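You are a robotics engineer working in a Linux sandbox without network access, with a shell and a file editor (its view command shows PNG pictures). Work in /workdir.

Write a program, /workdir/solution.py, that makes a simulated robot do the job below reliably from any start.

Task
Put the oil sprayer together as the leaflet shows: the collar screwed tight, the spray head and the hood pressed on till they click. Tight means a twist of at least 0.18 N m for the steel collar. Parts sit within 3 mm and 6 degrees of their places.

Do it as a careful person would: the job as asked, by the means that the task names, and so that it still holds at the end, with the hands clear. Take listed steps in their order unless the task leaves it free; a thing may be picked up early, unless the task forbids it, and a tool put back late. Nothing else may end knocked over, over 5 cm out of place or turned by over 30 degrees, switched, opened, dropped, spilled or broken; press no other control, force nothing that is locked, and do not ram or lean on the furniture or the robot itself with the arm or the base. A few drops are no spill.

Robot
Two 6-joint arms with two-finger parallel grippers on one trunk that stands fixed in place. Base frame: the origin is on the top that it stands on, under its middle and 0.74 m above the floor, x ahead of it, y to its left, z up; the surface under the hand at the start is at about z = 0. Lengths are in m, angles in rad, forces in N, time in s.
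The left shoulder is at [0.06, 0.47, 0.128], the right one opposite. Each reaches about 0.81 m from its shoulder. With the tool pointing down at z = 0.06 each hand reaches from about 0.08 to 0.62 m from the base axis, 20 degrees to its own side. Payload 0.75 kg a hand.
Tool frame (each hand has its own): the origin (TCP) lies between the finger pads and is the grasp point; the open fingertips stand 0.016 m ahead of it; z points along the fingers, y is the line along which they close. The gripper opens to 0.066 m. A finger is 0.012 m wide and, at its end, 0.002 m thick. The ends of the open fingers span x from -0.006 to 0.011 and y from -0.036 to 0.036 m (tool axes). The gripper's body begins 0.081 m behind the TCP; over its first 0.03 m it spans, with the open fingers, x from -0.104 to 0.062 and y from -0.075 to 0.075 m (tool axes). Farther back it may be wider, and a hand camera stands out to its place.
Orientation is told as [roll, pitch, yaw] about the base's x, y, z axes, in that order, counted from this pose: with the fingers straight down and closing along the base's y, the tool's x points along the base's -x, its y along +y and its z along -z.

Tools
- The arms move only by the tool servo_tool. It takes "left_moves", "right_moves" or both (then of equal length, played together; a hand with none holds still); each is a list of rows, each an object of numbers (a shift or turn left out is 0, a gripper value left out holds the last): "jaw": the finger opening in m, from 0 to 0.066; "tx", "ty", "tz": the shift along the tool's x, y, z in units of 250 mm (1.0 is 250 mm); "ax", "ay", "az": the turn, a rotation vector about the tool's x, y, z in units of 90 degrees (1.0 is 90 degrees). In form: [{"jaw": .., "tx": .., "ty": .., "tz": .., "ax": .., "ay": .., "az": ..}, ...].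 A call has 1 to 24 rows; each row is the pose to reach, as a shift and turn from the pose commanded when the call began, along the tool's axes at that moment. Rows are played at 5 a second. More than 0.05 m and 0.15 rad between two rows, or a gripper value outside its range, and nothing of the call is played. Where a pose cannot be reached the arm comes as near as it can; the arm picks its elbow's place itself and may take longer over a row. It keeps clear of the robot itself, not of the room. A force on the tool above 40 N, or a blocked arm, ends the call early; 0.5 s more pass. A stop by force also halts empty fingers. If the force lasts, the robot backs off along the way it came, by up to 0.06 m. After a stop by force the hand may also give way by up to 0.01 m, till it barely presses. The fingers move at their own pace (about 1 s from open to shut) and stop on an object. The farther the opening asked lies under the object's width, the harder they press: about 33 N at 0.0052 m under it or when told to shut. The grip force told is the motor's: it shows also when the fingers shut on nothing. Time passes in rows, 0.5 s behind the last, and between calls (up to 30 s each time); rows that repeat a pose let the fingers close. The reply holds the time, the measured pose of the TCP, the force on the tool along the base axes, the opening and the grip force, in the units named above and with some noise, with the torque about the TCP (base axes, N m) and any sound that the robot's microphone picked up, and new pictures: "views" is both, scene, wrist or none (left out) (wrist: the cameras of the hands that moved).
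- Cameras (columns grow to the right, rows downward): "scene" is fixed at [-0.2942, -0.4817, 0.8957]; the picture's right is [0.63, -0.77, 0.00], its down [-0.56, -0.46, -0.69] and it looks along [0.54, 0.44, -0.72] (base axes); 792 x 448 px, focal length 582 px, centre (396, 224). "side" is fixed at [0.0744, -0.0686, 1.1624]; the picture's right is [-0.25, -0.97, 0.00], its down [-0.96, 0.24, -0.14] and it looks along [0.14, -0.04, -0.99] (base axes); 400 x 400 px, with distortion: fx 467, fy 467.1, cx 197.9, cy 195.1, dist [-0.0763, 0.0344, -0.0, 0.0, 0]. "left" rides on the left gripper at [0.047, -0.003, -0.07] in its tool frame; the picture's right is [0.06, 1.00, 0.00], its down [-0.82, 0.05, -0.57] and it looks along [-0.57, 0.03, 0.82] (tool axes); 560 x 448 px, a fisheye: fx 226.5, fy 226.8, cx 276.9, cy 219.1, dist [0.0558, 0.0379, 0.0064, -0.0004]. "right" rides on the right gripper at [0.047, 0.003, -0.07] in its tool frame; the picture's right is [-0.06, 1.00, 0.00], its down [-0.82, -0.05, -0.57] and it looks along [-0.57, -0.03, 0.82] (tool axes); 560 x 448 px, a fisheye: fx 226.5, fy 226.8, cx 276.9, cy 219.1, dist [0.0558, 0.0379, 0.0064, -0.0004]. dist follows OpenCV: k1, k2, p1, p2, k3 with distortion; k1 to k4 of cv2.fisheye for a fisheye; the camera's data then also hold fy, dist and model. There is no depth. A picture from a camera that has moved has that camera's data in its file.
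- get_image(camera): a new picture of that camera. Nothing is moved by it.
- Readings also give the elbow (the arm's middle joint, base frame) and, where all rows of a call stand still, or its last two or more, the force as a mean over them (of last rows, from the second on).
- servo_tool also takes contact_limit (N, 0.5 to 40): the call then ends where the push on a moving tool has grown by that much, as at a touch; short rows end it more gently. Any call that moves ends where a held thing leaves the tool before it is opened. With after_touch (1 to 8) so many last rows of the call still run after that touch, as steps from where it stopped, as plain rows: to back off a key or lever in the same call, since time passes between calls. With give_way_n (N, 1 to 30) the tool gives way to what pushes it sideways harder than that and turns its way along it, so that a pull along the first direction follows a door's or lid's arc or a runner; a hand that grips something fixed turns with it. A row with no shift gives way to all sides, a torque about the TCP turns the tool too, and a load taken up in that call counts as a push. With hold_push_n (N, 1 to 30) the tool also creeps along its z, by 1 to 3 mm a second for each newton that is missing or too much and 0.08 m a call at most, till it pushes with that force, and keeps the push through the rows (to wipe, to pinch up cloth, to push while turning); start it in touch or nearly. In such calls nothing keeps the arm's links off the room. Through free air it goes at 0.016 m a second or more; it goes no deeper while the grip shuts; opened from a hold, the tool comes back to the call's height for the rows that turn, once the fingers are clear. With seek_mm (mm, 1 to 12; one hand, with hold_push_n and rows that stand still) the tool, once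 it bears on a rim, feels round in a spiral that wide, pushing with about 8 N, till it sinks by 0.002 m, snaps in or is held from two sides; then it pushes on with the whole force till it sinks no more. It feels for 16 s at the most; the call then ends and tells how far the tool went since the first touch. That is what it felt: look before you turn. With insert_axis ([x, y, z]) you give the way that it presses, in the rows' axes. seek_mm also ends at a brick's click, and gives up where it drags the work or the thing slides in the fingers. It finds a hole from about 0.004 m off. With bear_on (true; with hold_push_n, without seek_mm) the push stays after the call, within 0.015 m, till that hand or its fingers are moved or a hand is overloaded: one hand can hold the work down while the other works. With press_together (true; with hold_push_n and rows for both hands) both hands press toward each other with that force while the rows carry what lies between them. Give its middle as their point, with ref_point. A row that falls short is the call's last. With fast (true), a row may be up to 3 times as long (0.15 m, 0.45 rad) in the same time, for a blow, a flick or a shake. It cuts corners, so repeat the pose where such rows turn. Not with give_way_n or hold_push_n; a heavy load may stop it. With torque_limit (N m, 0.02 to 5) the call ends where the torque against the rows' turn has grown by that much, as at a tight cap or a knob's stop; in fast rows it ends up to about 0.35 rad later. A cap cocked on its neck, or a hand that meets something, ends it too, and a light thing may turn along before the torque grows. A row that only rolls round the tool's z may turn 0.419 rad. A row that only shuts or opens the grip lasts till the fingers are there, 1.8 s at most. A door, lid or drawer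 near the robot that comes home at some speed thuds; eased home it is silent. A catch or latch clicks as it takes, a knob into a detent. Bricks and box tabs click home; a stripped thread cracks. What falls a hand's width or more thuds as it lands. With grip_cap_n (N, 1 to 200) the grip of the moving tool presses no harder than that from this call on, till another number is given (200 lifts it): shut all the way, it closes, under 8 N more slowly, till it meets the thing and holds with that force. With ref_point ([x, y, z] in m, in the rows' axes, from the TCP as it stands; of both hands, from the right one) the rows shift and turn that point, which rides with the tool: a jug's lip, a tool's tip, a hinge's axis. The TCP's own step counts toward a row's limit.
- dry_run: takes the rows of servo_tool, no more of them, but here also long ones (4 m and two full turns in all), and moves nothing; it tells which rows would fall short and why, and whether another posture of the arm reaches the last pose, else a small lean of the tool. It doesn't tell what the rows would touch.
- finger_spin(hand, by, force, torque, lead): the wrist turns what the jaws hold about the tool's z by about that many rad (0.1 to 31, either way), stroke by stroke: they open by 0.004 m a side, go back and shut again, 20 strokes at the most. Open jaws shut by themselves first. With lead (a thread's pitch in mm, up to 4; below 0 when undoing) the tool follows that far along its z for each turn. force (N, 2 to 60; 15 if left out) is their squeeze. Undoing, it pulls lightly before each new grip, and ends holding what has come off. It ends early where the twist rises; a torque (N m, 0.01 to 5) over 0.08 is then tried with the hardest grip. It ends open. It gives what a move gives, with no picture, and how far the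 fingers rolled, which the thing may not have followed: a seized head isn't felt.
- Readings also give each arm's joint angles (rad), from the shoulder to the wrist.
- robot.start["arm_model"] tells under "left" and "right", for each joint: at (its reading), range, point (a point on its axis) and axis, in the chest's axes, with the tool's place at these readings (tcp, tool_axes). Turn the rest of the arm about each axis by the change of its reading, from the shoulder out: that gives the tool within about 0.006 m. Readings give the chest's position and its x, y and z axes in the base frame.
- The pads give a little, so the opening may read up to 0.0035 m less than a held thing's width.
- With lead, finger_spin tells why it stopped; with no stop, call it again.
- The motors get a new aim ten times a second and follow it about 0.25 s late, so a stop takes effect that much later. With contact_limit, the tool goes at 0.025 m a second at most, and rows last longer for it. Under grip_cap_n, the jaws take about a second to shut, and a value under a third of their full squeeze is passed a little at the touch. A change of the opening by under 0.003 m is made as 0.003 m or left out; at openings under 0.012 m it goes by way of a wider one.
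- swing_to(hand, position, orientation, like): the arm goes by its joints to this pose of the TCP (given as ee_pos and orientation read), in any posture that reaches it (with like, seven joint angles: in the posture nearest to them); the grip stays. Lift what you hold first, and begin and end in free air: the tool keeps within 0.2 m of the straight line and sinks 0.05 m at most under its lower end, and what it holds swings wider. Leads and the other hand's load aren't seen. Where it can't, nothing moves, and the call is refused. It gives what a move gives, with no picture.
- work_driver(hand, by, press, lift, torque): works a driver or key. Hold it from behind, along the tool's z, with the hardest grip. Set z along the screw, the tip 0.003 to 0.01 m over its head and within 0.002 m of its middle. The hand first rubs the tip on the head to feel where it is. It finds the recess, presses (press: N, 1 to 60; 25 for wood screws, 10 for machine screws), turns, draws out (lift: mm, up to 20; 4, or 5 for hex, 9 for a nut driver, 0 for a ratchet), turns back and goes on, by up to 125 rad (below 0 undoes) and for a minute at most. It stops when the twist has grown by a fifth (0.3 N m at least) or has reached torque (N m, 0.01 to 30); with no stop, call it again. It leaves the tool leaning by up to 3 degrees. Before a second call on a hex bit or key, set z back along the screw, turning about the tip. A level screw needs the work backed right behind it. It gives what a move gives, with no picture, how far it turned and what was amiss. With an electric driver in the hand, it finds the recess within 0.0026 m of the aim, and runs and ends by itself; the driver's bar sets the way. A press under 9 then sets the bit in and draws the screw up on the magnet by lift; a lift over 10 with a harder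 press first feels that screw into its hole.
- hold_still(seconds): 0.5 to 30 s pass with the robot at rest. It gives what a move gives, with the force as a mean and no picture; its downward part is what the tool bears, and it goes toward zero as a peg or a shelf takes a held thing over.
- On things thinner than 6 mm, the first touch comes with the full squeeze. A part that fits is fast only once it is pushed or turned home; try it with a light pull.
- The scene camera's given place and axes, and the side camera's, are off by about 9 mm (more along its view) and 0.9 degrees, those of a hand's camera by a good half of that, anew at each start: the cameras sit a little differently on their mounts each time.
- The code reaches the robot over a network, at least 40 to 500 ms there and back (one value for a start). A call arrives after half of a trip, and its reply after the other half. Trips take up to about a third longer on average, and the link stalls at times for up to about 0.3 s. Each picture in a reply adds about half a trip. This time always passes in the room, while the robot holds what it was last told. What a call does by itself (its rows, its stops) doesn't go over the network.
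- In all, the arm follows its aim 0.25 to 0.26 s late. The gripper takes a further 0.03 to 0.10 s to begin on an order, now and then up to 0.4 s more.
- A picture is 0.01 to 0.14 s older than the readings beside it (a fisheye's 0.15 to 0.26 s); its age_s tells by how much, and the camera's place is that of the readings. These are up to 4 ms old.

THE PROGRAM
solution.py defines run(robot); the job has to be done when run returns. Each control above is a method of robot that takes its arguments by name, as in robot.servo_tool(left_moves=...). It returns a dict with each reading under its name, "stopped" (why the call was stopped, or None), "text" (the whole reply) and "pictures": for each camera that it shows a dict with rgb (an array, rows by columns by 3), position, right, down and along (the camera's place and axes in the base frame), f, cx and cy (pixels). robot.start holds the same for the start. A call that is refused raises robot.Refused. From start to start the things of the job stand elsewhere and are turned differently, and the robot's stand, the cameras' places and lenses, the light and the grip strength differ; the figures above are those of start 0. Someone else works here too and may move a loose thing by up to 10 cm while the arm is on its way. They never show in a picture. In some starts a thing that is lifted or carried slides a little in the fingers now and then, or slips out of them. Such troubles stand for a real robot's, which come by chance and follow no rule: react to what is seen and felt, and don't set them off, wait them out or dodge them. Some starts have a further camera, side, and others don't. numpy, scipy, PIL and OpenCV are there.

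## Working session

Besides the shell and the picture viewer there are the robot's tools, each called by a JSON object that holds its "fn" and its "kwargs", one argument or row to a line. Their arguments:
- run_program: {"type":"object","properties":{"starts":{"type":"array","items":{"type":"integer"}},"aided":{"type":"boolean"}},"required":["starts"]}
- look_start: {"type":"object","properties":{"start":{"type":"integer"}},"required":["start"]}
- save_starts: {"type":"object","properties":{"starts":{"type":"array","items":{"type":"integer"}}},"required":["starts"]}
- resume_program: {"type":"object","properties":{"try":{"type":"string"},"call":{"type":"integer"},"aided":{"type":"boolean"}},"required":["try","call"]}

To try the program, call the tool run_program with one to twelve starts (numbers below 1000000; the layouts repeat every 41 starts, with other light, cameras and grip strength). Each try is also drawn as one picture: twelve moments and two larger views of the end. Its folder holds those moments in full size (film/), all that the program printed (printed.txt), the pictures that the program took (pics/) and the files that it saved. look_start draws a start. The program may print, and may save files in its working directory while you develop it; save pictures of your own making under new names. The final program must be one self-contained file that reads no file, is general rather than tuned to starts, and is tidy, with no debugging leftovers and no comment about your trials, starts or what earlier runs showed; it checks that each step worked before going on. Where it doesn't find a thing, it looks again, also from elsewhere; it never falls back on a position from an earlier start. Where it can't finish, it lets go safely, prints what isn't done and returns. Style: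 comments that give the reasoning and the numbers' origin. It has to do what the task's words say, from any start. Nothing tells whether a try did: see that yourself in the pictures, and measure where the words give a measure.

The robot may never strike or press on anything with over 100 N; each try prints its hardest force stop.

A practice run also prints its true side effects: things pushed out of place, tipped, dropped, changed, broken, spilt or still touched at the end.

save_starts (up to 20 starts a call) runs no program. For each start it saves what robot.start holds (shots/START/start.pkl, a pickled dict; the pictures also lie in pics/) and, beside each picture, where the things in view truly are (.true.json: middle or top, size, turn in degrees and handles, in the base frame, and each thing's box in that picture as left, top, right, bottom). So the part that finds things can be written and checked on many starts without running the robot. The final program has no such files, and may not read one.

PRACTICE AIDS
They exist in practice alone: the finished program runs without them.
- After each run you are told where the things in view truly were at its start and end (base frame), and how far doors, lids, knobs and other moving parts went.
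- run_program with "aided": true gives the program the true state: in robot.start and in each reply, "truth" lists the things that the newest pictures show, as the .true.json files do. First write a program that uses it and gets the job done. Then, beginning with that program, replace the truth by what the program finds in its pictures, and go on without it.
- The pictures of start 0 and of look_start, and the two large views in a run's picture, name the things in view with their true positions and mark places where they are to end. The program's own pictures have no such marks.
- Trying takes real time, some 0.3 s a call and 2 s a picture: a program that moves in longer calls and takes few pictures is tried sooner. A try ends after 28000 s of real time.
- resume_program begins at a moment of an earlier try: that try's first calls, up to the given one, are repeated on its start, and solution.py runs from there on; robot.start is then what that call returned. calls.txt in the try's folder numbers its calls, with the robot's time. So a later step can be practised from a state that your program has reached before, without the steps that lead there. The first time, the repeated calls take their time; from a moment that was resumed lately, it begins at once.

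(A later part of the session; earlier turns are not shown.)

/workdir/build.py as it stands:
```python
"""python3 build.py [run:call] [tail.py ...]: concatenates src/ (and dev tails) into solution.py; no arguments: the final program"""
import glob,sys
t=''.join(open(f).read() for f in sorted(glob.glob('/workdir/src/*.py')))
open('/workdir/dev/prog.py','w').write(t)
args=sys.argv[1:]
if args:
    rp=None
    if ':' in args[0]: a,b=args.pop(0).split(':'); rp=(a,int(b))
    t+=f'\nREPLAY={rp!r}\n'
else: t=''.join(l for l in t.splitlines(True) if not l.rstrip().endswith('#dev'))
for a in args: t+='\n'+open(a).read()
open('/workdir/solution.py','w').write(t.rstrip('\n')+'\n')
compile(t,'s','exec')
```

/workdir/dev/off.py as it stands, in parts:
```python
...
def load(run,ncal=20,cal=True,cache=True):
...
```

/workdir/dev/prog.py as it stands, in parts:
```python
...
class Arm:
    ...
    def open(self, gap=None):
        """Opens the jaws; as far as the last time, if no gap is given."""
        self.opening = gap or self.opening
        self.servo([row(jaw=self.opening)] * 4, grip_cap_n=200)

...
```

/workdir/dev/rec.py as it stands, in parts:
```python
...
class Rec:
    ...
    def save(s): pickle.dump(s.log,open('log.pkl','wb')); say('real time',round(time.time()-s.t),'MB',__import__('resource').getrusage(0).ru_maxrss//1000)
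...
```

{"fn": "run_program", "kwargs": {
  "starts": [186,187,188,189,190,191,192]
}}

```text
start 186: the program ran to its end; ended at 699 s after 302 calls; force stops 0; side effects: none; picture: runs/042_start186/film.png
truly, at the start (base frame, m): glass sprayer bottle middle [0.22, -0.165, 0.068], turned -88.0 degrees; steel filter tube middle [0.298, 0.149, 0.059], turned 71.0 degrees; white spray pump middle [0.285, 0.022, 0.023], turned -21.0 degrees; steel collar middle [0.301, -0.084, 0.027], turned 136.0 degrees; green spray head middle [0.136, 0.085, 0.022], turned 176.0 degrees; pale green hood middle [0.349, -0.004, 0.032], turned -85.0 degrees; drying block middle [0.248, 0.165, 0.032], turned -89.0 degrees; small maple board middle [0.252, 0.0, 0.006], turned -89.0 degrees; oil sprayer leaflet middle [0.521, 0.015, 0.133], turned -93.0 degrees
truly, at the end (base frame, m): glass sprayer bottle middle [0.2, 0.015, 0.068], turned -92.0 degrees; steel filter tube middle [0.199, 0.016, 0.079], turned 89.0 degrees; white spray pump middle [0.2, 0.015, 0.098], turned 177.0 degrees; steel collar middle [0.2, 0.015, 0.125], turned 79.0 degrees; green spray head middle [0.2, 0.015, 0.157], turned -34.0 degrees; pale green hood middle [0.2, 0.015, 0.152], turned -117.0 degrees; drying block middle [0.248, 0.165, 0.032], turned -89.0 degrees
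The oil sprayer is put together.

start 187: the program ran to its end; ended at 909 s after 373 calls; force stops 0; side effects: none; picture: runs/042_start187/film.png
truly, at the start (base frame, m): glass sprayer bottle middle [0.268, -0.154, 0.068], turned 55.0 degrees; steel filter tube middle [0.408, 0.116, 0.059], turned 97.0 degrees; white spray pump middle [0.394, 0.188, 0.023], turned -14.0 degrees; steel collar middle [0.397, -0.166, 0.027], turned 171.0 degrees; green spray head middle [0.132, -0.181, 0.01], turned -140.0 degrees; pale green hood middle [0.317, -0.237, 0.032], turned -132.0 degrees; small maple board middle [0.308, -0.05, 0.006], turned -90.0 degrees; oil sprayer leaflet middle [0.579, -0.052, 0.133], turned -89.0 degrees; drying block middle [0.308, 0.115, 0.032], turned -90.0 degrees
truly, at the end (base frame, m): glass sprayer bottle middle [0.204, 0.023, 0.068], turned 43.0 degrees; steel filter tube middle [0.204, 0.022, 0.079], turned 105.0 degrees; white spray pump middle [0.204, 0.022, 0.098], turned 4.0 degrees; steel collar middle [0.204, 0.023, 0.125], turned 61.0 degrees; green spray head middle [0.205, 0.023, 0.157], turned 160.0 degrees; pale green hood middle [0.204, 0.023, 0.152], turned -101.0 degrees; drying block middle [0.308, 0.115, 0.032], turned -90.0 degrees
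Trouble: the collar is not seen at its place.
The oil sprayer is put together.

start 188: the program ran to its end; ended at 1016 s after 421 calls; force stops 0; side effects: none; picture: runs/042_start188/film.png
truly, at the start (base frame, m): glass sprayer bottle middle [0.27, -0.139, 0.068], turned -10.0 degrees; steel filter tube middle [0.338, -0.09, 0.059], turned 47.0 degrees; white spray pump middle [0.359, 0.187, 0.023], turned 38.0 degrees; steel collar middle [0.341, -0.2, 0.027], turned 2.0 degrees; green spray head middle [0.182, -0.129, 0.022], turned -157.0 degrees; pale green hood middle [0.345, -0.28, 0.032], turned 25.0 degrees; drying block middle [0.308, 0.115, 0.032], turned -90.0 degrees; small maple board middle [0.308, -0.05, 0.006], turned -90.0 degrees; oil sprayer leaflet middle [0.565, -0.056, 0.133], turned -89.0 degrees
truly, at the end (base frame, m): glass sprayer bottle middle [0.201, -0.015, 0.068], turned -6.0 degrees; steel filter tube middle [0.201, -0.014, 0.079], turned 55.0 degrees; white spray pump middle [0.201, -0.014, 0.098], turned -71.0 degrees; steel collar middle [0.201, -0.015, 0.125], turned 14.0 degrees; green spray head middle [0.201, -0.014, 0.157], turned -71.0 degrees; pale green hood middle [0.201, -0.015, 0.152], turned 12.0 degrees; drying block middle [0.308, 0.115, 0.032], turned -90.0 degrees; small maple board middle [0.308, -0.05, 0.006], turned -90.0 degrees; herb rub tin middle [0.038, 0.715, 0.012], turned -79.0 degrees
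Trouble: the bottle is not seen at its place.
Trouble: the collar is not seen on the bottle.
The oil sprayer is put together.

start 189: the program ran to its end; ended at 777 s after 307 calls; force stops 0; side effects: none; picture: runs/042_start189/film.png
truly, at the start (base frame, m): glass sprayer bottle middle [0.215, -0.097, 0.068], turned 100.0 degrees; steel filter tube middle [0.335, 0.203, 0.059], turned -30.0 degrees; white spray pump middle [0.326, 0.156, 0.023], turned -33.0 degrees; steel collar middle [0.35, 0.072, 0.027], turned -146.0 degrees; green spray head middle [0.131, -0.089, 0.022], turned 63.0 degrees; pale green hood middle [0.326, -0.201, 0.032], turned -147.0 degrees; drying block middle [0.258, 0.165, 0.032], turned -90.0 degrees; oil sprayer leaflet middle [0.524, -0.036, 0.133], turned -92.0 degrees; small maple board middle [0.258, 0.0, 0.006], turned -90.0 degrees
truly, at the end (base frame, m): glass sprayer bottle middle [0.253, -0.001, 0.068], turned 115.0 degrees; steel filter tube middle [0.253, -0.002, 0.079], turned -64.0 degrees; white spray pump middle [0.253, -0.002, 0.098], turned 148.0 degrees; steel collar middle [0.253, -0.001, 0.125], turned -54.0 degrees; green spray head middle [0.252, -0.002, 0.157], turned -147.0 degrees; pale green hood middle [0.253, -0.001, 0.152], turned -103.0 degrees; drying block middle [0.258, 0.165, 0.032], turned -90.0 degrees
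The oil sprayer is put together.

start 190: the program ran to its end; ended at 3694 s after 1401 calls; force stops 0; side effects: none; picture: runs/042_start190/film.png
truly, at the start (base frame, m): glass sprayer bottle middle [0.316, -0.149, 0.068], turned -148.0 degrees; steel filter tube middle [0.443, 0.021, 0.059], turned 158.0 degrees; white spray pump middle [0.35, -0.072, 0.023], turned -57.0 degrees; steel collar middle [0.449, -0.152, 0.027], turned -172.0 degrees; green spray head middle [0.293, 0.027, 0.022], turned -164.0 degrees; pale green hood middle [0.414, -0.057, 0.032], turned -162.0 degrees; drying block middle [0.35, 0.095, 0.032], turned -90.0 degrees; small maple board middle [0.351, -0.07, 0.006], turned -90.0 degrees; oil sprayer leaflet middle [0.62, -0.019, 0.133], turned -92.0 degrees
truly, at the end (base frame, m): glass sprayer bottle middle [0.247, -0.049, 0.068], turned -143.0 degrees; steel filter tube middle [0.246, -0.05, 0.079], turned 124.0 degrees; white spray pump middle [0.097, 0.021, 0.011], turned -61.0 degrees; steel collar middle [0.247, -0.049, 0.122], turned 168.0 degrees; green spray head middle [0.241, -0.198, 0.022], turned -132.0 degrees; pale green hood middle [0.414, -0.057, 0.032], turned -162.0 degrees; drying block middle [0.35, 0.095, 0.032], turned -90.0 degrees; herb rub tin middle [0.088, 0.715, 0.012], turned -79.0 degrees; small maple board middle [0.351, -0.07, 0.006], turned -90.0 degrees
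Trouble: the spray head does not go in.
Trouble: the spray head does not go in.
Trouble: the spray head does not go in.
Trouble: the spray head does not go in.
Trouble: the spray head does not go in.
Trouble: the spray head does not go in.
Trouble: the spray head does not go in.
Trouble: the spray head does not go in.
Trouble: the spray head does not go in.
Trouble: the spray head does not go in.
Not done: spray head, hood.

start 191: the program ran to its end; ended at 789 s after 277 calls; force stops 0; side effects: none; picture: runs/042_start191/film.png
truly, at the start (base frame, m): glass sprayer bottle middle [0.318, 0.0, 0.068], turned -90.0 degrees; steel filter tube middle [0.462, -0.064, 0.059], turned 58.0 degrees; white spray pump middle [0.338, -0.102, 0.023], turned -12.0 degrees; steel collar middle [0.397, -0.031, 0.027], turned 110.0 degrees; green spray head middle [0.204, -0.125, 0.01], turned -89.0 degrees; pale green hood middle [0.465, -0.194, 0.032], turned 151.0 degrees; small maple board middle [0.358, 0.0, 0.006], turned -90.0 degrees; drying block middle [0.358, 0.165, 0.032], turned -90.0 degrees; oil sprayer leaflet middle [0.618, 0.046, 0.133], turned -89.0 degrees
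truly, at the end (base frame, m): glass sprayer bottle middle [0.263, 0.004, 0.068], turned -92.0 degrees; steel filter tube middle [0.262, 0.004, 0.079], turned 90.0 degrees; white spray pump middle [0.262, 0.004, 0.098], turned 157.0 degrees; steel collar middle [0.263, 0.004, 0.125], turned 62.0 degrees; green spray head middle [0.262, 0.004, 0.157], turned -29.0 degrees; pale green hood middle [0.263, 0.004, 0.152], turned -179.0 degrees; drying block middle [0.358, 0.165, 0.032], turned -90.0 degrees
The oil sprayer is put together.

start 192: the program ran to its end; ended at 815 s after 319 calls; force stops 0; side effects: none; picture: runs/042_start192/film.png
truly, at the start (base frame, m): glass sprayer bottle middle [0.218, 0.0, 0.068], turned -90.0 degrees; steel filter tube middle [0.333, 0.144, 0.059], turned -105.0 degrees; white spray pump middle [0.381, 0.039, 0.024], turned 11.0 degrees; steel collar middle [0.346, -0.057, 0.027], turned -152.0 degrees; green spray head middle [0.074, -0.141, 0.01], turned 141.0 degrees; pale green hood middle [0.237, -0.126, 0.032], turned 119.0 degrees; oil sprayer leaflet middle [0.513, 0.0, 0.133], turned -90.0 degrees; drying block middle [0.258, 0.165, 0.032], turned -90.0 degrees; small maple board middle [0.258, 0.0, 0.006], turned -90.0 degrees
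truly, at the end (base frame, m): glass sprayer bottle middle [0.22, 0.001, 0.068], turned -93.0 degrees; steel filter tube middle [0.22, 0.001, 0.079], turned -153.0 degrees; white spray pump middle [0.22, 0.0, 0.098], turned 157.0 degrees; steel collar middle [0.22, 0.001, 0.125], turned -148.0 degrees; green spray head middle [0.22, 0.0, 0.157], turned -102.0 degrees; pale green hood middle [0.22, 0.001, 0.152], turned 134.0 degrees; drying block middle [0.258, 0.165, 0.032], turned -90.0 degrees
The oil sprayer is put together.
```

```bash
cd /workdir; python3 build.py; grep -H -E "CLOSE|TROUBLE" runs/042_*/out.txt | cut -c6-; python3 dev/sum.py 042
```

```text
042_start187/out.txt:[151] TROUBLE the collar is not seen at its place
042_start188/out.txt:[173] TROUBLE the bottle is not seen at its place
042_start188/out.txt:[253] TROUBLE the collar is not seen on the bottle
042_start190/out.txt:[311] TROUBLE the spray head does not go in
042_start190/out.txt:[431] TROUBLE the spray head does not go in
042_start190/out.txt:[548] TROUBLE the spray head does not go in
042_start190/out.txt:[670] TROUBLE the spray head does not go in
042_start190/out.txt:[796] TROUBLE the spray head does not go in
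042_start190/out.txt:[919] TROUBLE the spray head does not go in
042_start190/out.txt:[1038] TROUBLE the spray head does not go in
042_start190/out.txt:[1157] TROUBLE the spray head does not go in
042_start190/out.txt:[1270] TROUBLE the spray head does not go in
042_start190/out.txt:[1392] TROUBLE the spray head does not go in
start186 min sight [0.08, 0.08, 0.12] over ['0.13'] 
   filter: w0.25/1.2 L-4 off0.2 L+0 L+0 L-1 L+2 L-0 L-0 
   pump: sf w0.21/1.4 L+2 off0.4 L-2 L+2 L-2 L+1 L-0 L-1 L+1 
   collar: w0.19/3.2 neck0.12[-1.4,0.,0.,] L-3 off0.1 L+2 L+0 L-2 L+2 stop@12.89 t0.14 t0.22 t0.25 t0.19 t0.1 t0.21 t0.21 t0.19 t0.22 t0.28 t0.33 t0.4 t0.39 t0.38 t0.4 t0.48 
   spray: w0.23/1.1 L-2 off1.0 L+2 P12T@137.6 
   hood: w0.27/2.8 L-1 off0.6 L+2 L-2 L+4 L-2 P12T@120.4
start187 min sight [0.06, 0.1, 0.11] over ['0.17'] sf 
   filter: w0.23/0.6 L-0(19N) sf off1.2 L-1 L+1 L-2 L+1(16N) L+0 L+0 
   pump: w0.31/0.1 L+0 sf off1.5 L+1 L-0 L-0 L-0 L+1 L-0 L+0 
   collar: 
   ![151] TROUBLE the collar is not seen at its place 
   collar: w0.20/2.5 neck0.13[-1.,-0.6,0.,] L-2 off1.5 L+3 L-2 L-0 L+1(16N) stop@12.80 t0.12 t0.24 t0.29 t0.31 t0.4 t0.45 t0.47 
   spray: w0.20/1.4 L-0 off0.9 L+1(21N) P12T@134.9 
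   hood: w0.29/1.8 L-5(17N) off0.6 sf L-1 L-1 L-1 P12T@120.8
start188 min sight [0.03, 0.05, 0.05] over ['0.16'] 
   filter: w0.24/3.2 L-0 off0.3 L-2(18N) L+1 L-0 L-1 L-0(15N) L+1 
   pump: w0.19/4.5 L-2 off1.0 L+0 L+0 L+1 L+1 L-1 L+0 L+1 
   collar: w0.18/3.0 neck0.09[1.2,0.2,0.,] L-3 off0.2 sf L+1 L-0 L+3(19N) L+4(22N) 
   ![173] TROUBLE the bottle is not seen at its place 
   collar: sf w0.23/0.1 neck0.13[-1.6,-0.2,0.,] L-0 off0.8 L-5(22N) L+1(15N) L+3(15N) L+2 
   ![253] TROUBLE the collar is not seen on the bottle stop@12.69 t0.13 t0.19 t0.26 t0.28 t0.17 t0.18 t0.15 t0.13 t0.05 t0.07 t0.27 t0.28 t0.34 t0.41 t0.41 t0.49 
   spray: w0.25/0.2 L-1(14N) off0.6 L+1 P12T@135.1 
   hood: w0.35/1.7 L-4 off0.4 sf L-1 L-2(20N) sf L+0 P12T@119.1
start189 min sight [0.08, 0.08, 0.11] over ['0.14'] 
   filter: w0.22/0.7 L+1 off0.8 L+2 L+2 L-3 L+1 L-3 L-1(15N) 
   pump: w0.26/1.0 L+0(15N) sf off0.1 sf L+1(16N) L-2 L+1 L+1 L+2(16N) L-2 L-0(20N) 
   collar: w0.22/3.4 neck0.18[0.3,-0.2,0.,] L-0 off0.4 L-1 L-1 L-1(15N) L+2 stop@12.68 t0.14 t0.23 t0.29 t0.42 t0.37 t0.35 t0.35 t0.27 t0.23 t0.08 t0.12 t0.13 t0.24 t0.36 t0.34 t0.47 
   spray: w0.27/2.2 L-4(17N) off0.2 L-1(29N) P12T@136. 
   hood: w0.29/1.1 L-2(18N) sf off0.6 L+2 L+1(18N) L+4 L+1 P12T@122.
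start190 min sight [0.08, 0.08, 0.08] over ['0.17'] 
   filter: w0.24/3.6 L-1(17N) sf off1.3 L-2(21N) L+0 L-1 L+2 L+1 L+0(17N) 
   pump: w0.26/0.3 L-1 off0.5 L-0 L-0 L+0 L+0 L-1 
   collar: w0.10/2.8 neck0.14[0.3,-0.1,0.,] L-4 off0.3 L+0 L-1 L+2 L-2 L+3 stop@12.29 t0.13 t0.26 t0.24 t0.28 t0.25 t0.27 t0.32 t0.07 t0.05 t0.09 t0.04 t0.07 t0.07 t0.11 t0.09 t0.09 stop@17.36 t0.17 t0.21 t0.14 t0.23 t0.25 t0.24 t0.19 t0.32 t0.32 t0.35 t0.39 
   spray: w0.27/1.1 L-1 off0.2 L-0 P12F@135.5 P19F@135.3 P26F@134.9 w0.11/0.2 L+0 off0.8 L-0 P12F@135.5 P19F@133.3 P26F@136.6 w0.24/1.6 L-1 off0.6 L-1 P12F@136.3 P19F@136.2 P26F@134.4 w0.12/1.4 L-2 off0.4 L+1 P12F@135.5 P19F@135.2 P26F@135.4 
   ![311] TROUBLE the spray head does not go in 
   spray: w0.34/0.2 L+0 off0.1 L+1 P12F@132.2 P19F@135.3 P26F@135.8 w0.18/3.1 L-3 off0.4 L+2 P12F@134.2 P19F@136.1 P26F@134.5 w0.28/1.2 L-2 off0.9 L+0 P12F@137.7 P19F@134.4 P26F@135.6 w0.21/2.4 L-1 off0.5 L+1 P12F@135.3 P19F@134.9 P26F@135.7 
   ![431] TROUBLE the spray head does not go in 
   spray: w0.24/1.5 L-1 off0.4 L+1 P12F@134. P19F@134.8 P26F@135.2 w0.24/0.2 L+0 off0.5 L-0 P12F@134.7 P19F@136.9 P26F@134.6 w0.26/2.1 L-2(17N) off0.3 L+1 P12F@134.3 P19F@135. P26F@135.8 w0.29/0.6 L+1 off0.7 L+1 P12F@133.2 P19F@136.6 P26F@134.3 
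   ![548] TROUBLE the spray head does not go in 
   spray: w0.21/1.4 L-1 off0.2 L+2 P12F@133.5 P19F@134.9 P26F@135.8 w0.24/0.2 L+0 off0.7 L-0(16N) P12F@134. P19F@134.6 P26F@136.1 w0.21/0.8 L+0 off0.5 sf L-4 P12F@136. P19F@134.7 P26F@135.5 w0.22/0.2 L+0 off0.3 L-0 P12F@132.9 P19F@136.6 P26F@135.3 
   ![670] TROUBLE the spray head does not go in 
   spray: w0.22/0.4 L-1 off0.9 L+2 L-0 P12F@134.9 P19F@133.5 P26F@136.8 w0.21/0.2 L+1 sf off0.4 L-4 P12F@136.2 P19F@135.3 P26F@136.7 w0.22/1.9 L-3 off0.3 L-0 P12F@133.5 P19F@135.2 P26F@136.6 w0.32/0.7 L-1 off0.2 L-1 P12F@138. P19F@134.4 P26F@135.5 
   ![796] TROUBLE the spray head does not go in 
   spray: w0.20/2.5 L-2 off0.5 L+2 P12F@133.5 P19F@136.4 P26F@134.2 w0.19/0.4 L+2(17N) sf off0.6 L-2 P12F@135.9 P19F@134.4 P26F@135.9 w0.22/1.1 L+0 off0.0 L+2 L-2 P12F@134.1 P19F@136.4 P26F@134. w0.20/0.4 L+1 off0.3 L-1 P12F@134.2 P19F@135.8 P26F@134.5 
   ![919] TROUBLE the spray head does not go in 
   spray: w0.28/1.7 L-2 off0.1 L+0 P12F@134.7 P19F@134.7 P26F@135.2 w0.18/1.3 L-0 off0.6 L+0 P12F@134.2 P19F@135.8 P26F@135.3 w0.24/2.5 L-1 off0.2 L-0 P12F@133.6 P19F@135.4 P26F@134.8 w0.25/0.3 L-0 off0.5 L-1 P12F@133.6 P19F@135.3 P26F@136. 
   ![1038] TROUBLE the spray head does not go in 
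   spray: w0.29/0.9 L+0 off0.6 L+1 P12F@131.2 P19F@135.4 P26F@135.2 w0.32/0.7 L-2 off0.7 L+1 P12F@134.8 P19F@134.8 P26F@135.3 w0.25/1.9 L-2(17N) off0.3 L+0 P12F@135.1 P19F@135.4 P26F@135.2 w0.25/0.4 L-0 off0.6 L+1 P12F@133.4 P19F@135.6 P26F@135.9 
   ![1157] TROUBLE the spray head does not go in 
   spray: w0.30/1.6 L-2 off1.3 L+2 P12F@134.3 P19F@135.1 P26F@134.6 w0.21/1.1 L-0 off0.3 L-2 P12F@135.3 P19F@135.8 P26F@135.7 w0.28/2.5 L-1(15N) off0.7 L-1 P12F@136.7 P19F@134.7 P26F@135.9 w0.22/1.2 L-1 off0.6 L+0 P12F@133.7 P19F@135. P26F@136.1 
   ![1270] TROUBLE the spray head does not go in 
   spray: w0.35/0.7 L+0 off0.3 L-0 P12F@134.5 P19F@134.5 P26F@135.4 w0.32/0.4 L+1 off0.1 L-1 P12F@132.7 P19F@135.7 P26F@134.9 w0.28/0.2 L+1 off0.9 L+1 P12F@133.1 P19F@135. P26F@135.4 w0.30/1.0 L-2(18N) sf off0.1 L+0 P12F@133.5 P19F@135.4 P26F@135.6 
   ![1392] TROUBLE the spray head does not go in
start191 min sight [0.05, 0.09, 0.14] over ['0.15'] 
   filter: w0.20/0.1 L-1 off0.7 L+0 L-1 L+1 L-0 L-0 L-1 
   pump: w0.26/0.6 L+0 off0.4 L-2 L+1 L+1 L+0 L-0 L-1 L+1 
   collar: w0.14/1.0 neck0.13[-1.,0.6,0.,] L-1 off0.1 L+0 L-1 L-1 L+2 stop@12.65 t0.09 t0.24 t0.29 t0.31 t0.37 t0.38 t0.41 t0.51 
   spray: w0.21/0.7 off0.5 L+1 P12T@135.8 
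   hood: w0.32/0.2 L-1 off0.5 L+0(16N) L-3 L+3 L-3 P12T@121.2
start192 min sight [0.08, 0.09, 0.13] over ['0.22'] 
   filter: w0.21/1.5 L-4 sf off1.0 L+1 L+1 L+0 L-0 L+1 L+0 
   pump: sf w0.26/0.5 L-1 off0.2 L-1 L+0 L-1 L-0 L+0 L+2 L+1 
   collar: w0.19/2.5 neck0.10[-1.4,-0.3,0.,] L-4(21N) off0.6 L+2 L-1 L+0 L+2 stop@12.73 t0.1 t0.28 t0.35 t0.4 t0.44 t0.48 sf 
   spray: w0.17/1.4 L-1 off0.2 L+0 P12T@135.1 
   hood: w0.32/1.2 L-3(20N) off0.8 L+3 L+1 L-1(14N) L+2 P12T@120.7
```

```bash
cd /workdir; sed -n '/mount pump/,/screw cost/p' runs/042_start190/out.txt | cut -c1-190; sed -n '/mount collar/,/screw cost/p' runs/042_start188/out.txt | cut -c1-190 | head -90
```

```text
[103] mount pump cost 5.5 right 0.072 [-1.  0. -0.]
[109] down pump q 0.49 [-1.3 -0.7 -0.7] tilt 0.3
[111] down pump q 0.45 [-0.2 -0.2 -0.1] tilt 0.0
[114] gripped right p [336.3 -82.   35.3] gap 14.5
[118] lookouts 4.0 5.2 cost 5.1 5.6
[121] sight bottle q 0.17 [-1.1 -2.1  1.5] tilt 0.0
[125] sight bottle q 0.16 [ 0.6 -1.5  0.1] tilt 0.2
[125] watch2 pump q 0.26 [ 0.   0.1 -1.3] tilt 0.3
[126] lower 0.119 [  0.6   0.6 118.3] [-0.4  0.3 -3. ]
[126] poised [  0.6   0.6 118.3]
[127] sight bottle q 0.16 [ 0.2 -0.6  0.3] tilt 0.0
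[127] watch1 pump q 0.25 [-0.3 -0.2 -0.8] tilt 0.1
[127] off 0.5
[127] poised [  0.3   0.4 117.5]
[128] lower 0.106 [  0.7  -0.1 105.9] [ 2.  -0.1 -1.7]
[129] lower 0.090 [-0.9 -0.  89.5] [-2.8 -0.7 -2. ]
[130] lower 0.073 [ 1.  -0.  73.5] [ 0.9 -1.6 -2.4]
[131] lower 0.069 [-0.3  0.1 69.3] [1.5 0.3 0.7]
[131] poised [-0.3  0.1 69.3]
[132] lower 0.056 [-0.6 -0.4 55.4] [ 0.9 -2.7 -0.3]
[135]    #135 servo_tool stopped=None  {'heard': 'thud'}
[135] sight bottle q 0.15 [-0.3 -0.1  0.3] tilt 0.0
[136] sight bottle q 0.11 [-0.1 -0.4 -0. ] tilt 0.1
[137] mouth pump []
[137] mount collar cost 1.3 right 0.0135 [ 0.  0. -1.]
[143] down collar q 0.19 [-1.5 -0.3  0.6] tilt 0.0
[145] down collar q 0.20 [-0.2  0.7 -0.5] tilt 0.0
[147] gripped right p [ 444.8 -152.5   37.9] gap 42.6
[149] lookouts 4.2 5.6 cost 6.2 7.3
[152] sight bottle q 0.14 [1.7 1.9 2.1] tilt 0.2
[156] sight bottle q 0.11 [ 3.1 -2.1  0.4] tilt 0.2
[156] fingers [ 0.7  0.9 -1.9]
[156] watch2 collar q 0.10 [-0.8 -1.9 -2.3] tilt 2.8
[156] neck q 0.14 [ 0.3 -0.1  0. ]
[157] lower 0.149 [ -0.3   0.9 144.9] [2.5 8.  0.1]
[159] poised [  0.2  -0.3 148.8]
[160] sight bottle q 0.11 [ 3.  -2.9  0.4] tilt 0.1
[160] fingers [-0.1 -0.1  2.4]
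[160] watch1 collar q 0.15 [0.1 0.1 1.8] tilt 1.1
[160] off 0.3
[161] lower 0.149 [  0.   -0.  149.4] [2.6 6.9 3.1]
[161] poised [  0.   -0.  149.4]
[162] lower 0.136 [ -0.3  -0.3 134.7] [-1.1 -2.3 -3.4]
[163] lower 0.122 [  0.4   0.8 123.6] [3.1 8.5 2.4]
[164] poised [  0.2  -0.5 120.5]
[165] lower 0.109 [  0.3   0.1 106.7] [2.1 5.4 0.4]
[166] lower 0.104 [ -0.1  -0.7 106.9] [-0.6 -0.4  0. ]
[169] sight bottle q 0.09 [ 1.9 -0.3  3.8] tilt 0.1
[170] sight bottle q 0.19 [-1.   1.6  1.9] tilt 0.2
[170] screw cost 2.7 right [ 0.2481 -0.0479  0.0842] [ 0.7746 -0.6305 -0.0508]
[129] mount collar cost 1.3 right 0.0135 [ 0.  0. -1.]
[134] down collar q 0.20 [-0.6  1.  -0.2] tilt 0.0
[136] down collar q 0.20 [-0.3  0.4 -0.2] tilt 0.0
[138] gripped right p [ 341.3 -195.8   36.2] gap 43.0
[140] lookouts 3.8 5.2 cost 6.3 6.5
[143] sight bottle q 0.16 [ 0.5 -4.1  0.2] tilt 0.3
[147] sight bottle q 0.13 [ 0.6 -3.5  2.8] tilt 0.5
[147] fingers [ 1.4  2.  -2.3]
[147] watch2 collar q 0.18 [-0.6 -0.3  2. ] tilt 3.0
[147] neck q 0.09 [1.2 0.2 0. ]
[148] lower 0.149 [  1.6   0.2 146.1] [3.7 9.2 3.3]
[149] poised [  0.3  -0.1 147.4]
[150] sight bottle q 0.13 [ 0.6 -3.5  2.8] tilt 0.5
[150] fingers [-0.2  0.3 -0. ]
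[150] watch1 collar q 0.25 [ 0.  -0.  -0.4] tilt 0.0
[150] off 0.2
[155] settle failed [ 0.6715 -0.1364 -0.8119 -7.9612  5.3885 -0.3915]
[155] poised [ -0.1  -0.4 148.8]
[156] lower 0.136 [  0.5   0.4 136.7] [0.4 4.8 0.4]
[157] lower 0.122 [  1.6  -1.1 121.6] [-1.4 -2.3 -2.4]
[159] poised [ -0.3   0.  120. ]
[160] lower 0.109 [  0.9   1.8 112.2] [ 5.2 16.9  8.2]
[161] lower 0.104 [  1.6   1.5 107.7] [ 6.7 17.8 10.2]
[164] sight bottle q 0.05 [ 3.7 -2.  -1.4] tilt 0.2
[165] sight bottle q 0.10 [ 1.4 -2.4  3.3] tilt 0.0
[165] screw cost 3.0 right [ 0.2093 -0.0045  0.0804] [ 0.4661 -0.879  -0.1006]
[217] mount collar cost 1.7 left 0.0135 [ 0.  0. -1.]
[221] down collar q 0.23 [-1.  -1.2 -0.4] tilt 0.0
[223] down collar q 0.23 [ 0.2 -0.3 -0.1] tilt 0.0
[229] settle failed [ 0.4881 -0.6558 -0.6507 -8.0691 -2.5201  3.0905]
[230] gripped left p [212.  -11.4 148.8] gap 42.6
[232] lookouts 1.2 2.4 cost 6.1 6.4
[235] sight bottle q 0.16 [-4.2 -0.5  3.2] tilt 0.1
[239] sight bottle q 0.14 [-4.2  0.5  4.3] tilt 1.0
[239] fingers [ 2.4  2.9 -2.9]
[239] watch2 collar q 0.23 [-0.2  0.5  0.1] tilt 0.1
[239] neck q 0.13 [-1.6 -0.2  0. ]
[240] lower 0.149 [  0.9  -0.  148.6] [ 1.7 -4.4  1.7]
[241] poised [ -0.2   0.5 148.2]
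[242] sight bottle q 0.14 [-4.1  0.9  4.3] tilt 1.0
[242] fingers [-0.4  0.1  0.3]
[242] watch1 collar q 0.27 [ 0.  -0.   0.4] tilt 0.5
[242] off 0.8
[243] poised [ -0.   -0.6 147.6]
[244] lower 0.136 [ -0.4  -0.1 131.3] [  7.4 -20.6   5.2]
[245] lower 0.122 [  0.7   0.2 123. ] [  4.6 -14.2   2.5]
[247] poised [ -0.5   0.2 121. ]
[248] lower 0.109 [  0.1  -0.4 112. ] [-4.  12.4 -7.2]
[249] lower 0.104 [  0.8  -1.1 105.5] [-0.4 -1.1 -1.6]
[252] sight bottle q 0.03 [ 1.3 -0.7 -2.6] tilt 0.1
[253] sight bottle q 0.05 [ 2.4 -0.5  2.7] tilt 0.5
[253] TROUBLE the collar is not seen on the bottle
[297] search hood merit 0.599 ('standing', array([ 0.3455, -0.2791,  0.0329]), 0.52, dict_values([]))
[297] search spray head merit 0.376 ('standing', array([ 0.182 , -0.1274,  0.0216]), 0.31, dict_values([]))
[297] search bottle merit 0.102 ('standing', array([ 0.2013, -0.0143,  0.0859]), 0.14, dict_values([0.0, 0.02, 0.027, 0.1045]))
[297] search collar merit 0.010 ('lying', array([ 0.1887, -0.1105,  0.0339]), 0.06, dict_values([]))
[297] on bottle collar 0.1045 False
[297] bottle [(np.float64(5.5), None), (np.float64(9.2), array([ 0.2118, -0.0082])), (np.float64(9.7), array([0.2124, 0.0306])), (np.float64(9.8), array([ 0.2513, -0.0078])), (np.float64(10.
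[297] screw cost 3.0 left [ 0.1985 -0.0172  0.0842] [ 0.6958  0.7164 -0.0508]
```

View /workdir/runs/042_start190/film.png

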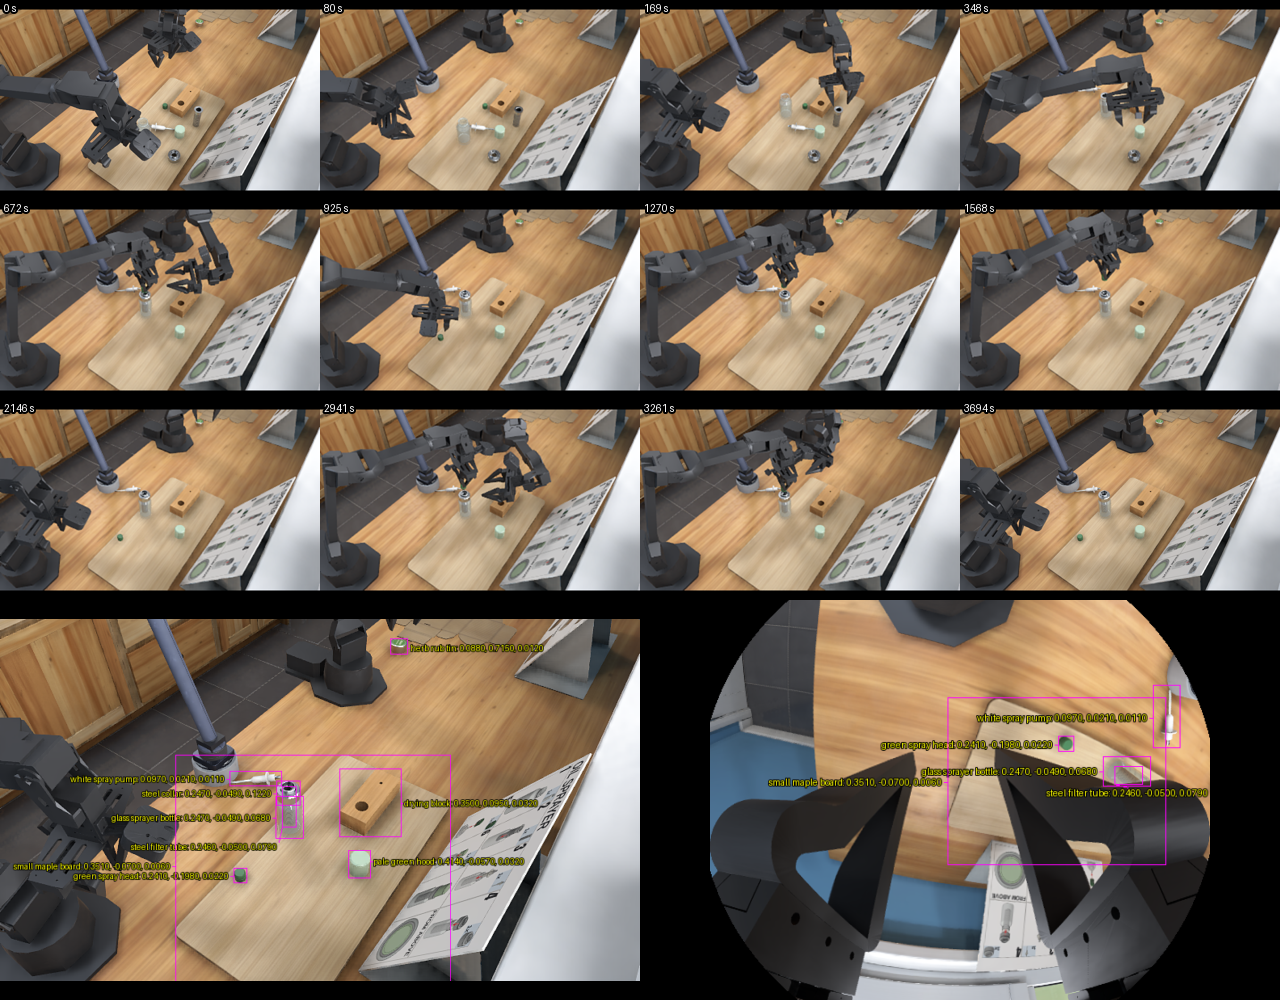

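```bash
cd /workdir/dev; python3 - <<'E'
import pickle,numpy as np
from PIL import Image
log=pickle.load(open('../runs/042_start190/log.pkl','rb'))
ims=[]
for k in range(125,138):
    n,kw,r=log[k]
    print(k,r['time_s'],[x for x in kw if 'moves' in x],r['right_ee_pos'],r['right_finger_gap'],r.get('heard'),list(r.get('pictures',{})))
    for c,p in r.get('pictures',{}).items():
        if k in(127,135,136,137): ims.append(Image.fromarray(p['rgb'][::-1,::-1] if c=='left' else p['rgb']))
W=Image.new('RGB',(1120,896))
for i,a in enumerate(ims): W.paste(a,((i%2)*560,(i//2)*448))
W.save('../v.png')
E
grep -h "mouth" ../runs/0[34]*/out.txt | awk '{print $3,$4,$5}' | cut -c1-22 | sort | uniq -c | sort -k2,2 -k3,3 | awk '{printf "%s | ", $0} END {print ""}'; grep -h "^\[[0-9]*\] mount \(pump\|filter\)" ../runs/0[34]*/out.txt | sed 's/.*mount//; s/cost [0-9.]* \(left\|right\)//' | awk '{print $1,$2,$3}' | cut -d'[' -f1 | sort | uniq -c
```

```text
125 311.9 ['left_moves'] [0.2445, -0.0576, 0.215] 0.0145 None ['left']
126 313.9 ['right_moves'] [0.245, -0.0567, 0.2088] 0.0145 None []
127 314.8 ['left_moves'] [0.245, -0.0567, 0.2088] 0.0145 None ['left']
128 316.9 ['right_moves'] [0.2454, -0.0574, 0.1972] 0.0145 None []
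129 319.1 ['right_moves'] [0.2438, -0.0569, 0.1809] 0.0145 None []
130 321.2 ['right_moves'] [0.2456, -0.0567, 0.165] 0.0145 None []
131 322.7 ['right_moves'] [0.2443, -0.0569, 0.1607] 0.0145 None []
132 324.6 ['right_moves'] [0.2445, -0.0569, 0.147] 0.0145 None []
133 326.6 ['right_moves'] [0.2433, -0.0561, 0.1475] 0.0345 None []
134 328.9 ['right_moves'] [0.2446, -0.0582, 0.2153] 0.0345 None []
135 329.8 ['left_moves'] [0.2446, -0.0582, 0.2155] 0.0345 thud ['left']
136 330.9 ['left_moves'] [0.2447, -0.0582, 0.2157] 0.0345 None ['left']
137 331.9 ['right_moves'] [0.2448, -0.0582, 0.2158] 0.0345 None ['right']
      1 filter tube [-0. |       1 filter tube [-0.01 |       1 filter tube [-0.04 |       1 filter tube [-0.06 |       1 filter tube [-0.1 |       1 filter tube [-0.26] |       1 filter tube [0.1 |       1 filter tube [0.12 |       1 filter tube [1.05] |       1 filter tube [1.06] |       1 filter tube [1.08] |       1 filter tube [1.12] |       1 filter tube [1.14] |       1 filter tube [1.17] |       1 filter tube [1.18] |       1 filter tube [1.21] |       1 filter tube [1.26] |       1 filter tube [1.28] |       1 filter tube [1.33] |       1 filter tube [1.34] |       1 filter tube [1.35] |       1 filter tube [1.36] |       1 filter tube [1.38] |       1 filter tube [1.41] |       1 filter tube [1.42] |       1 filter tube [1.44] |       1 filter tube [1.47] |       1 filter tube [1.49] |       1 filter tube [1.4] |       1 filter tube [1.53] |       1 filter tube [1.54] |       1 filter tube [1.55] |       1 filter tube [1.58] |       1 filter tube [1.61] |       1 filter tube [1.65] |       1 filter tube [1.69] |       1 filter tube [1.6] |       1 filter tube [1.71] |       1 filter tube [1.74] |       1 filter tube [1.79] |       1 filter tube [1.82] |       1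 filter tube [] |       2 filter tube [-0.02 |       2 filter tube [1.07] |       2 filter tube [1.15] |       2 filter tube [1.16] |       2 filter tube [1.19] |       2 filter tube [1.3] |       2 filter tube [1.46] |       2 filter tube [1.5] |       2 filter tube [1.62] |       2 filter tube [1.66] |       2 filter tube [1.68] |       2 filter tube [1.95] |       2 filter tube [1.96] |       3 filter tube [1.39] |       3 filter tube [1.52] |       3 filter tube [1.67] |      11 filter tube [ |       1 pump [-0.02]  |       1 pump [-0.03]  |       2 pump [-0.05]  |       1 pump [-0.06]  |       2 pump [-0.08]  |       1 pump [-0.09]  |       1 pump [-0.12]  |       1 pump [-0.13]  |       1 pump [-0.19]  |       1 pump [-0.1]  |       2 pump [-0.21]  |       4 pump [-0.22]  |       2 pump [-0.23]  |       1 pump [-0.24]  |       2 pump [-0.25]  |       2 pump [-0.26]  |       3 pump [-0.27]  |       3 pump [-0.28]  |       4 pump [-0.29]  |       1 pump [-0.2]  |       1 pump [-0.31]  |       1 pump [-0.33]  |       1 pump [-0.34]  |       1 pump [-0.43]  |       1 pump [1.42 1.26 |       1 pump [1.86 1.72 |       1 pump [1.95 1.97 |       1 pump [2. 1.61 |       1 pump [2. 1.76 |      27 pump []  | 
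      4 filter tube 0.068
     73 filter tube 0.087
      3 pump 0.072 
     69 pump 0.099 
```

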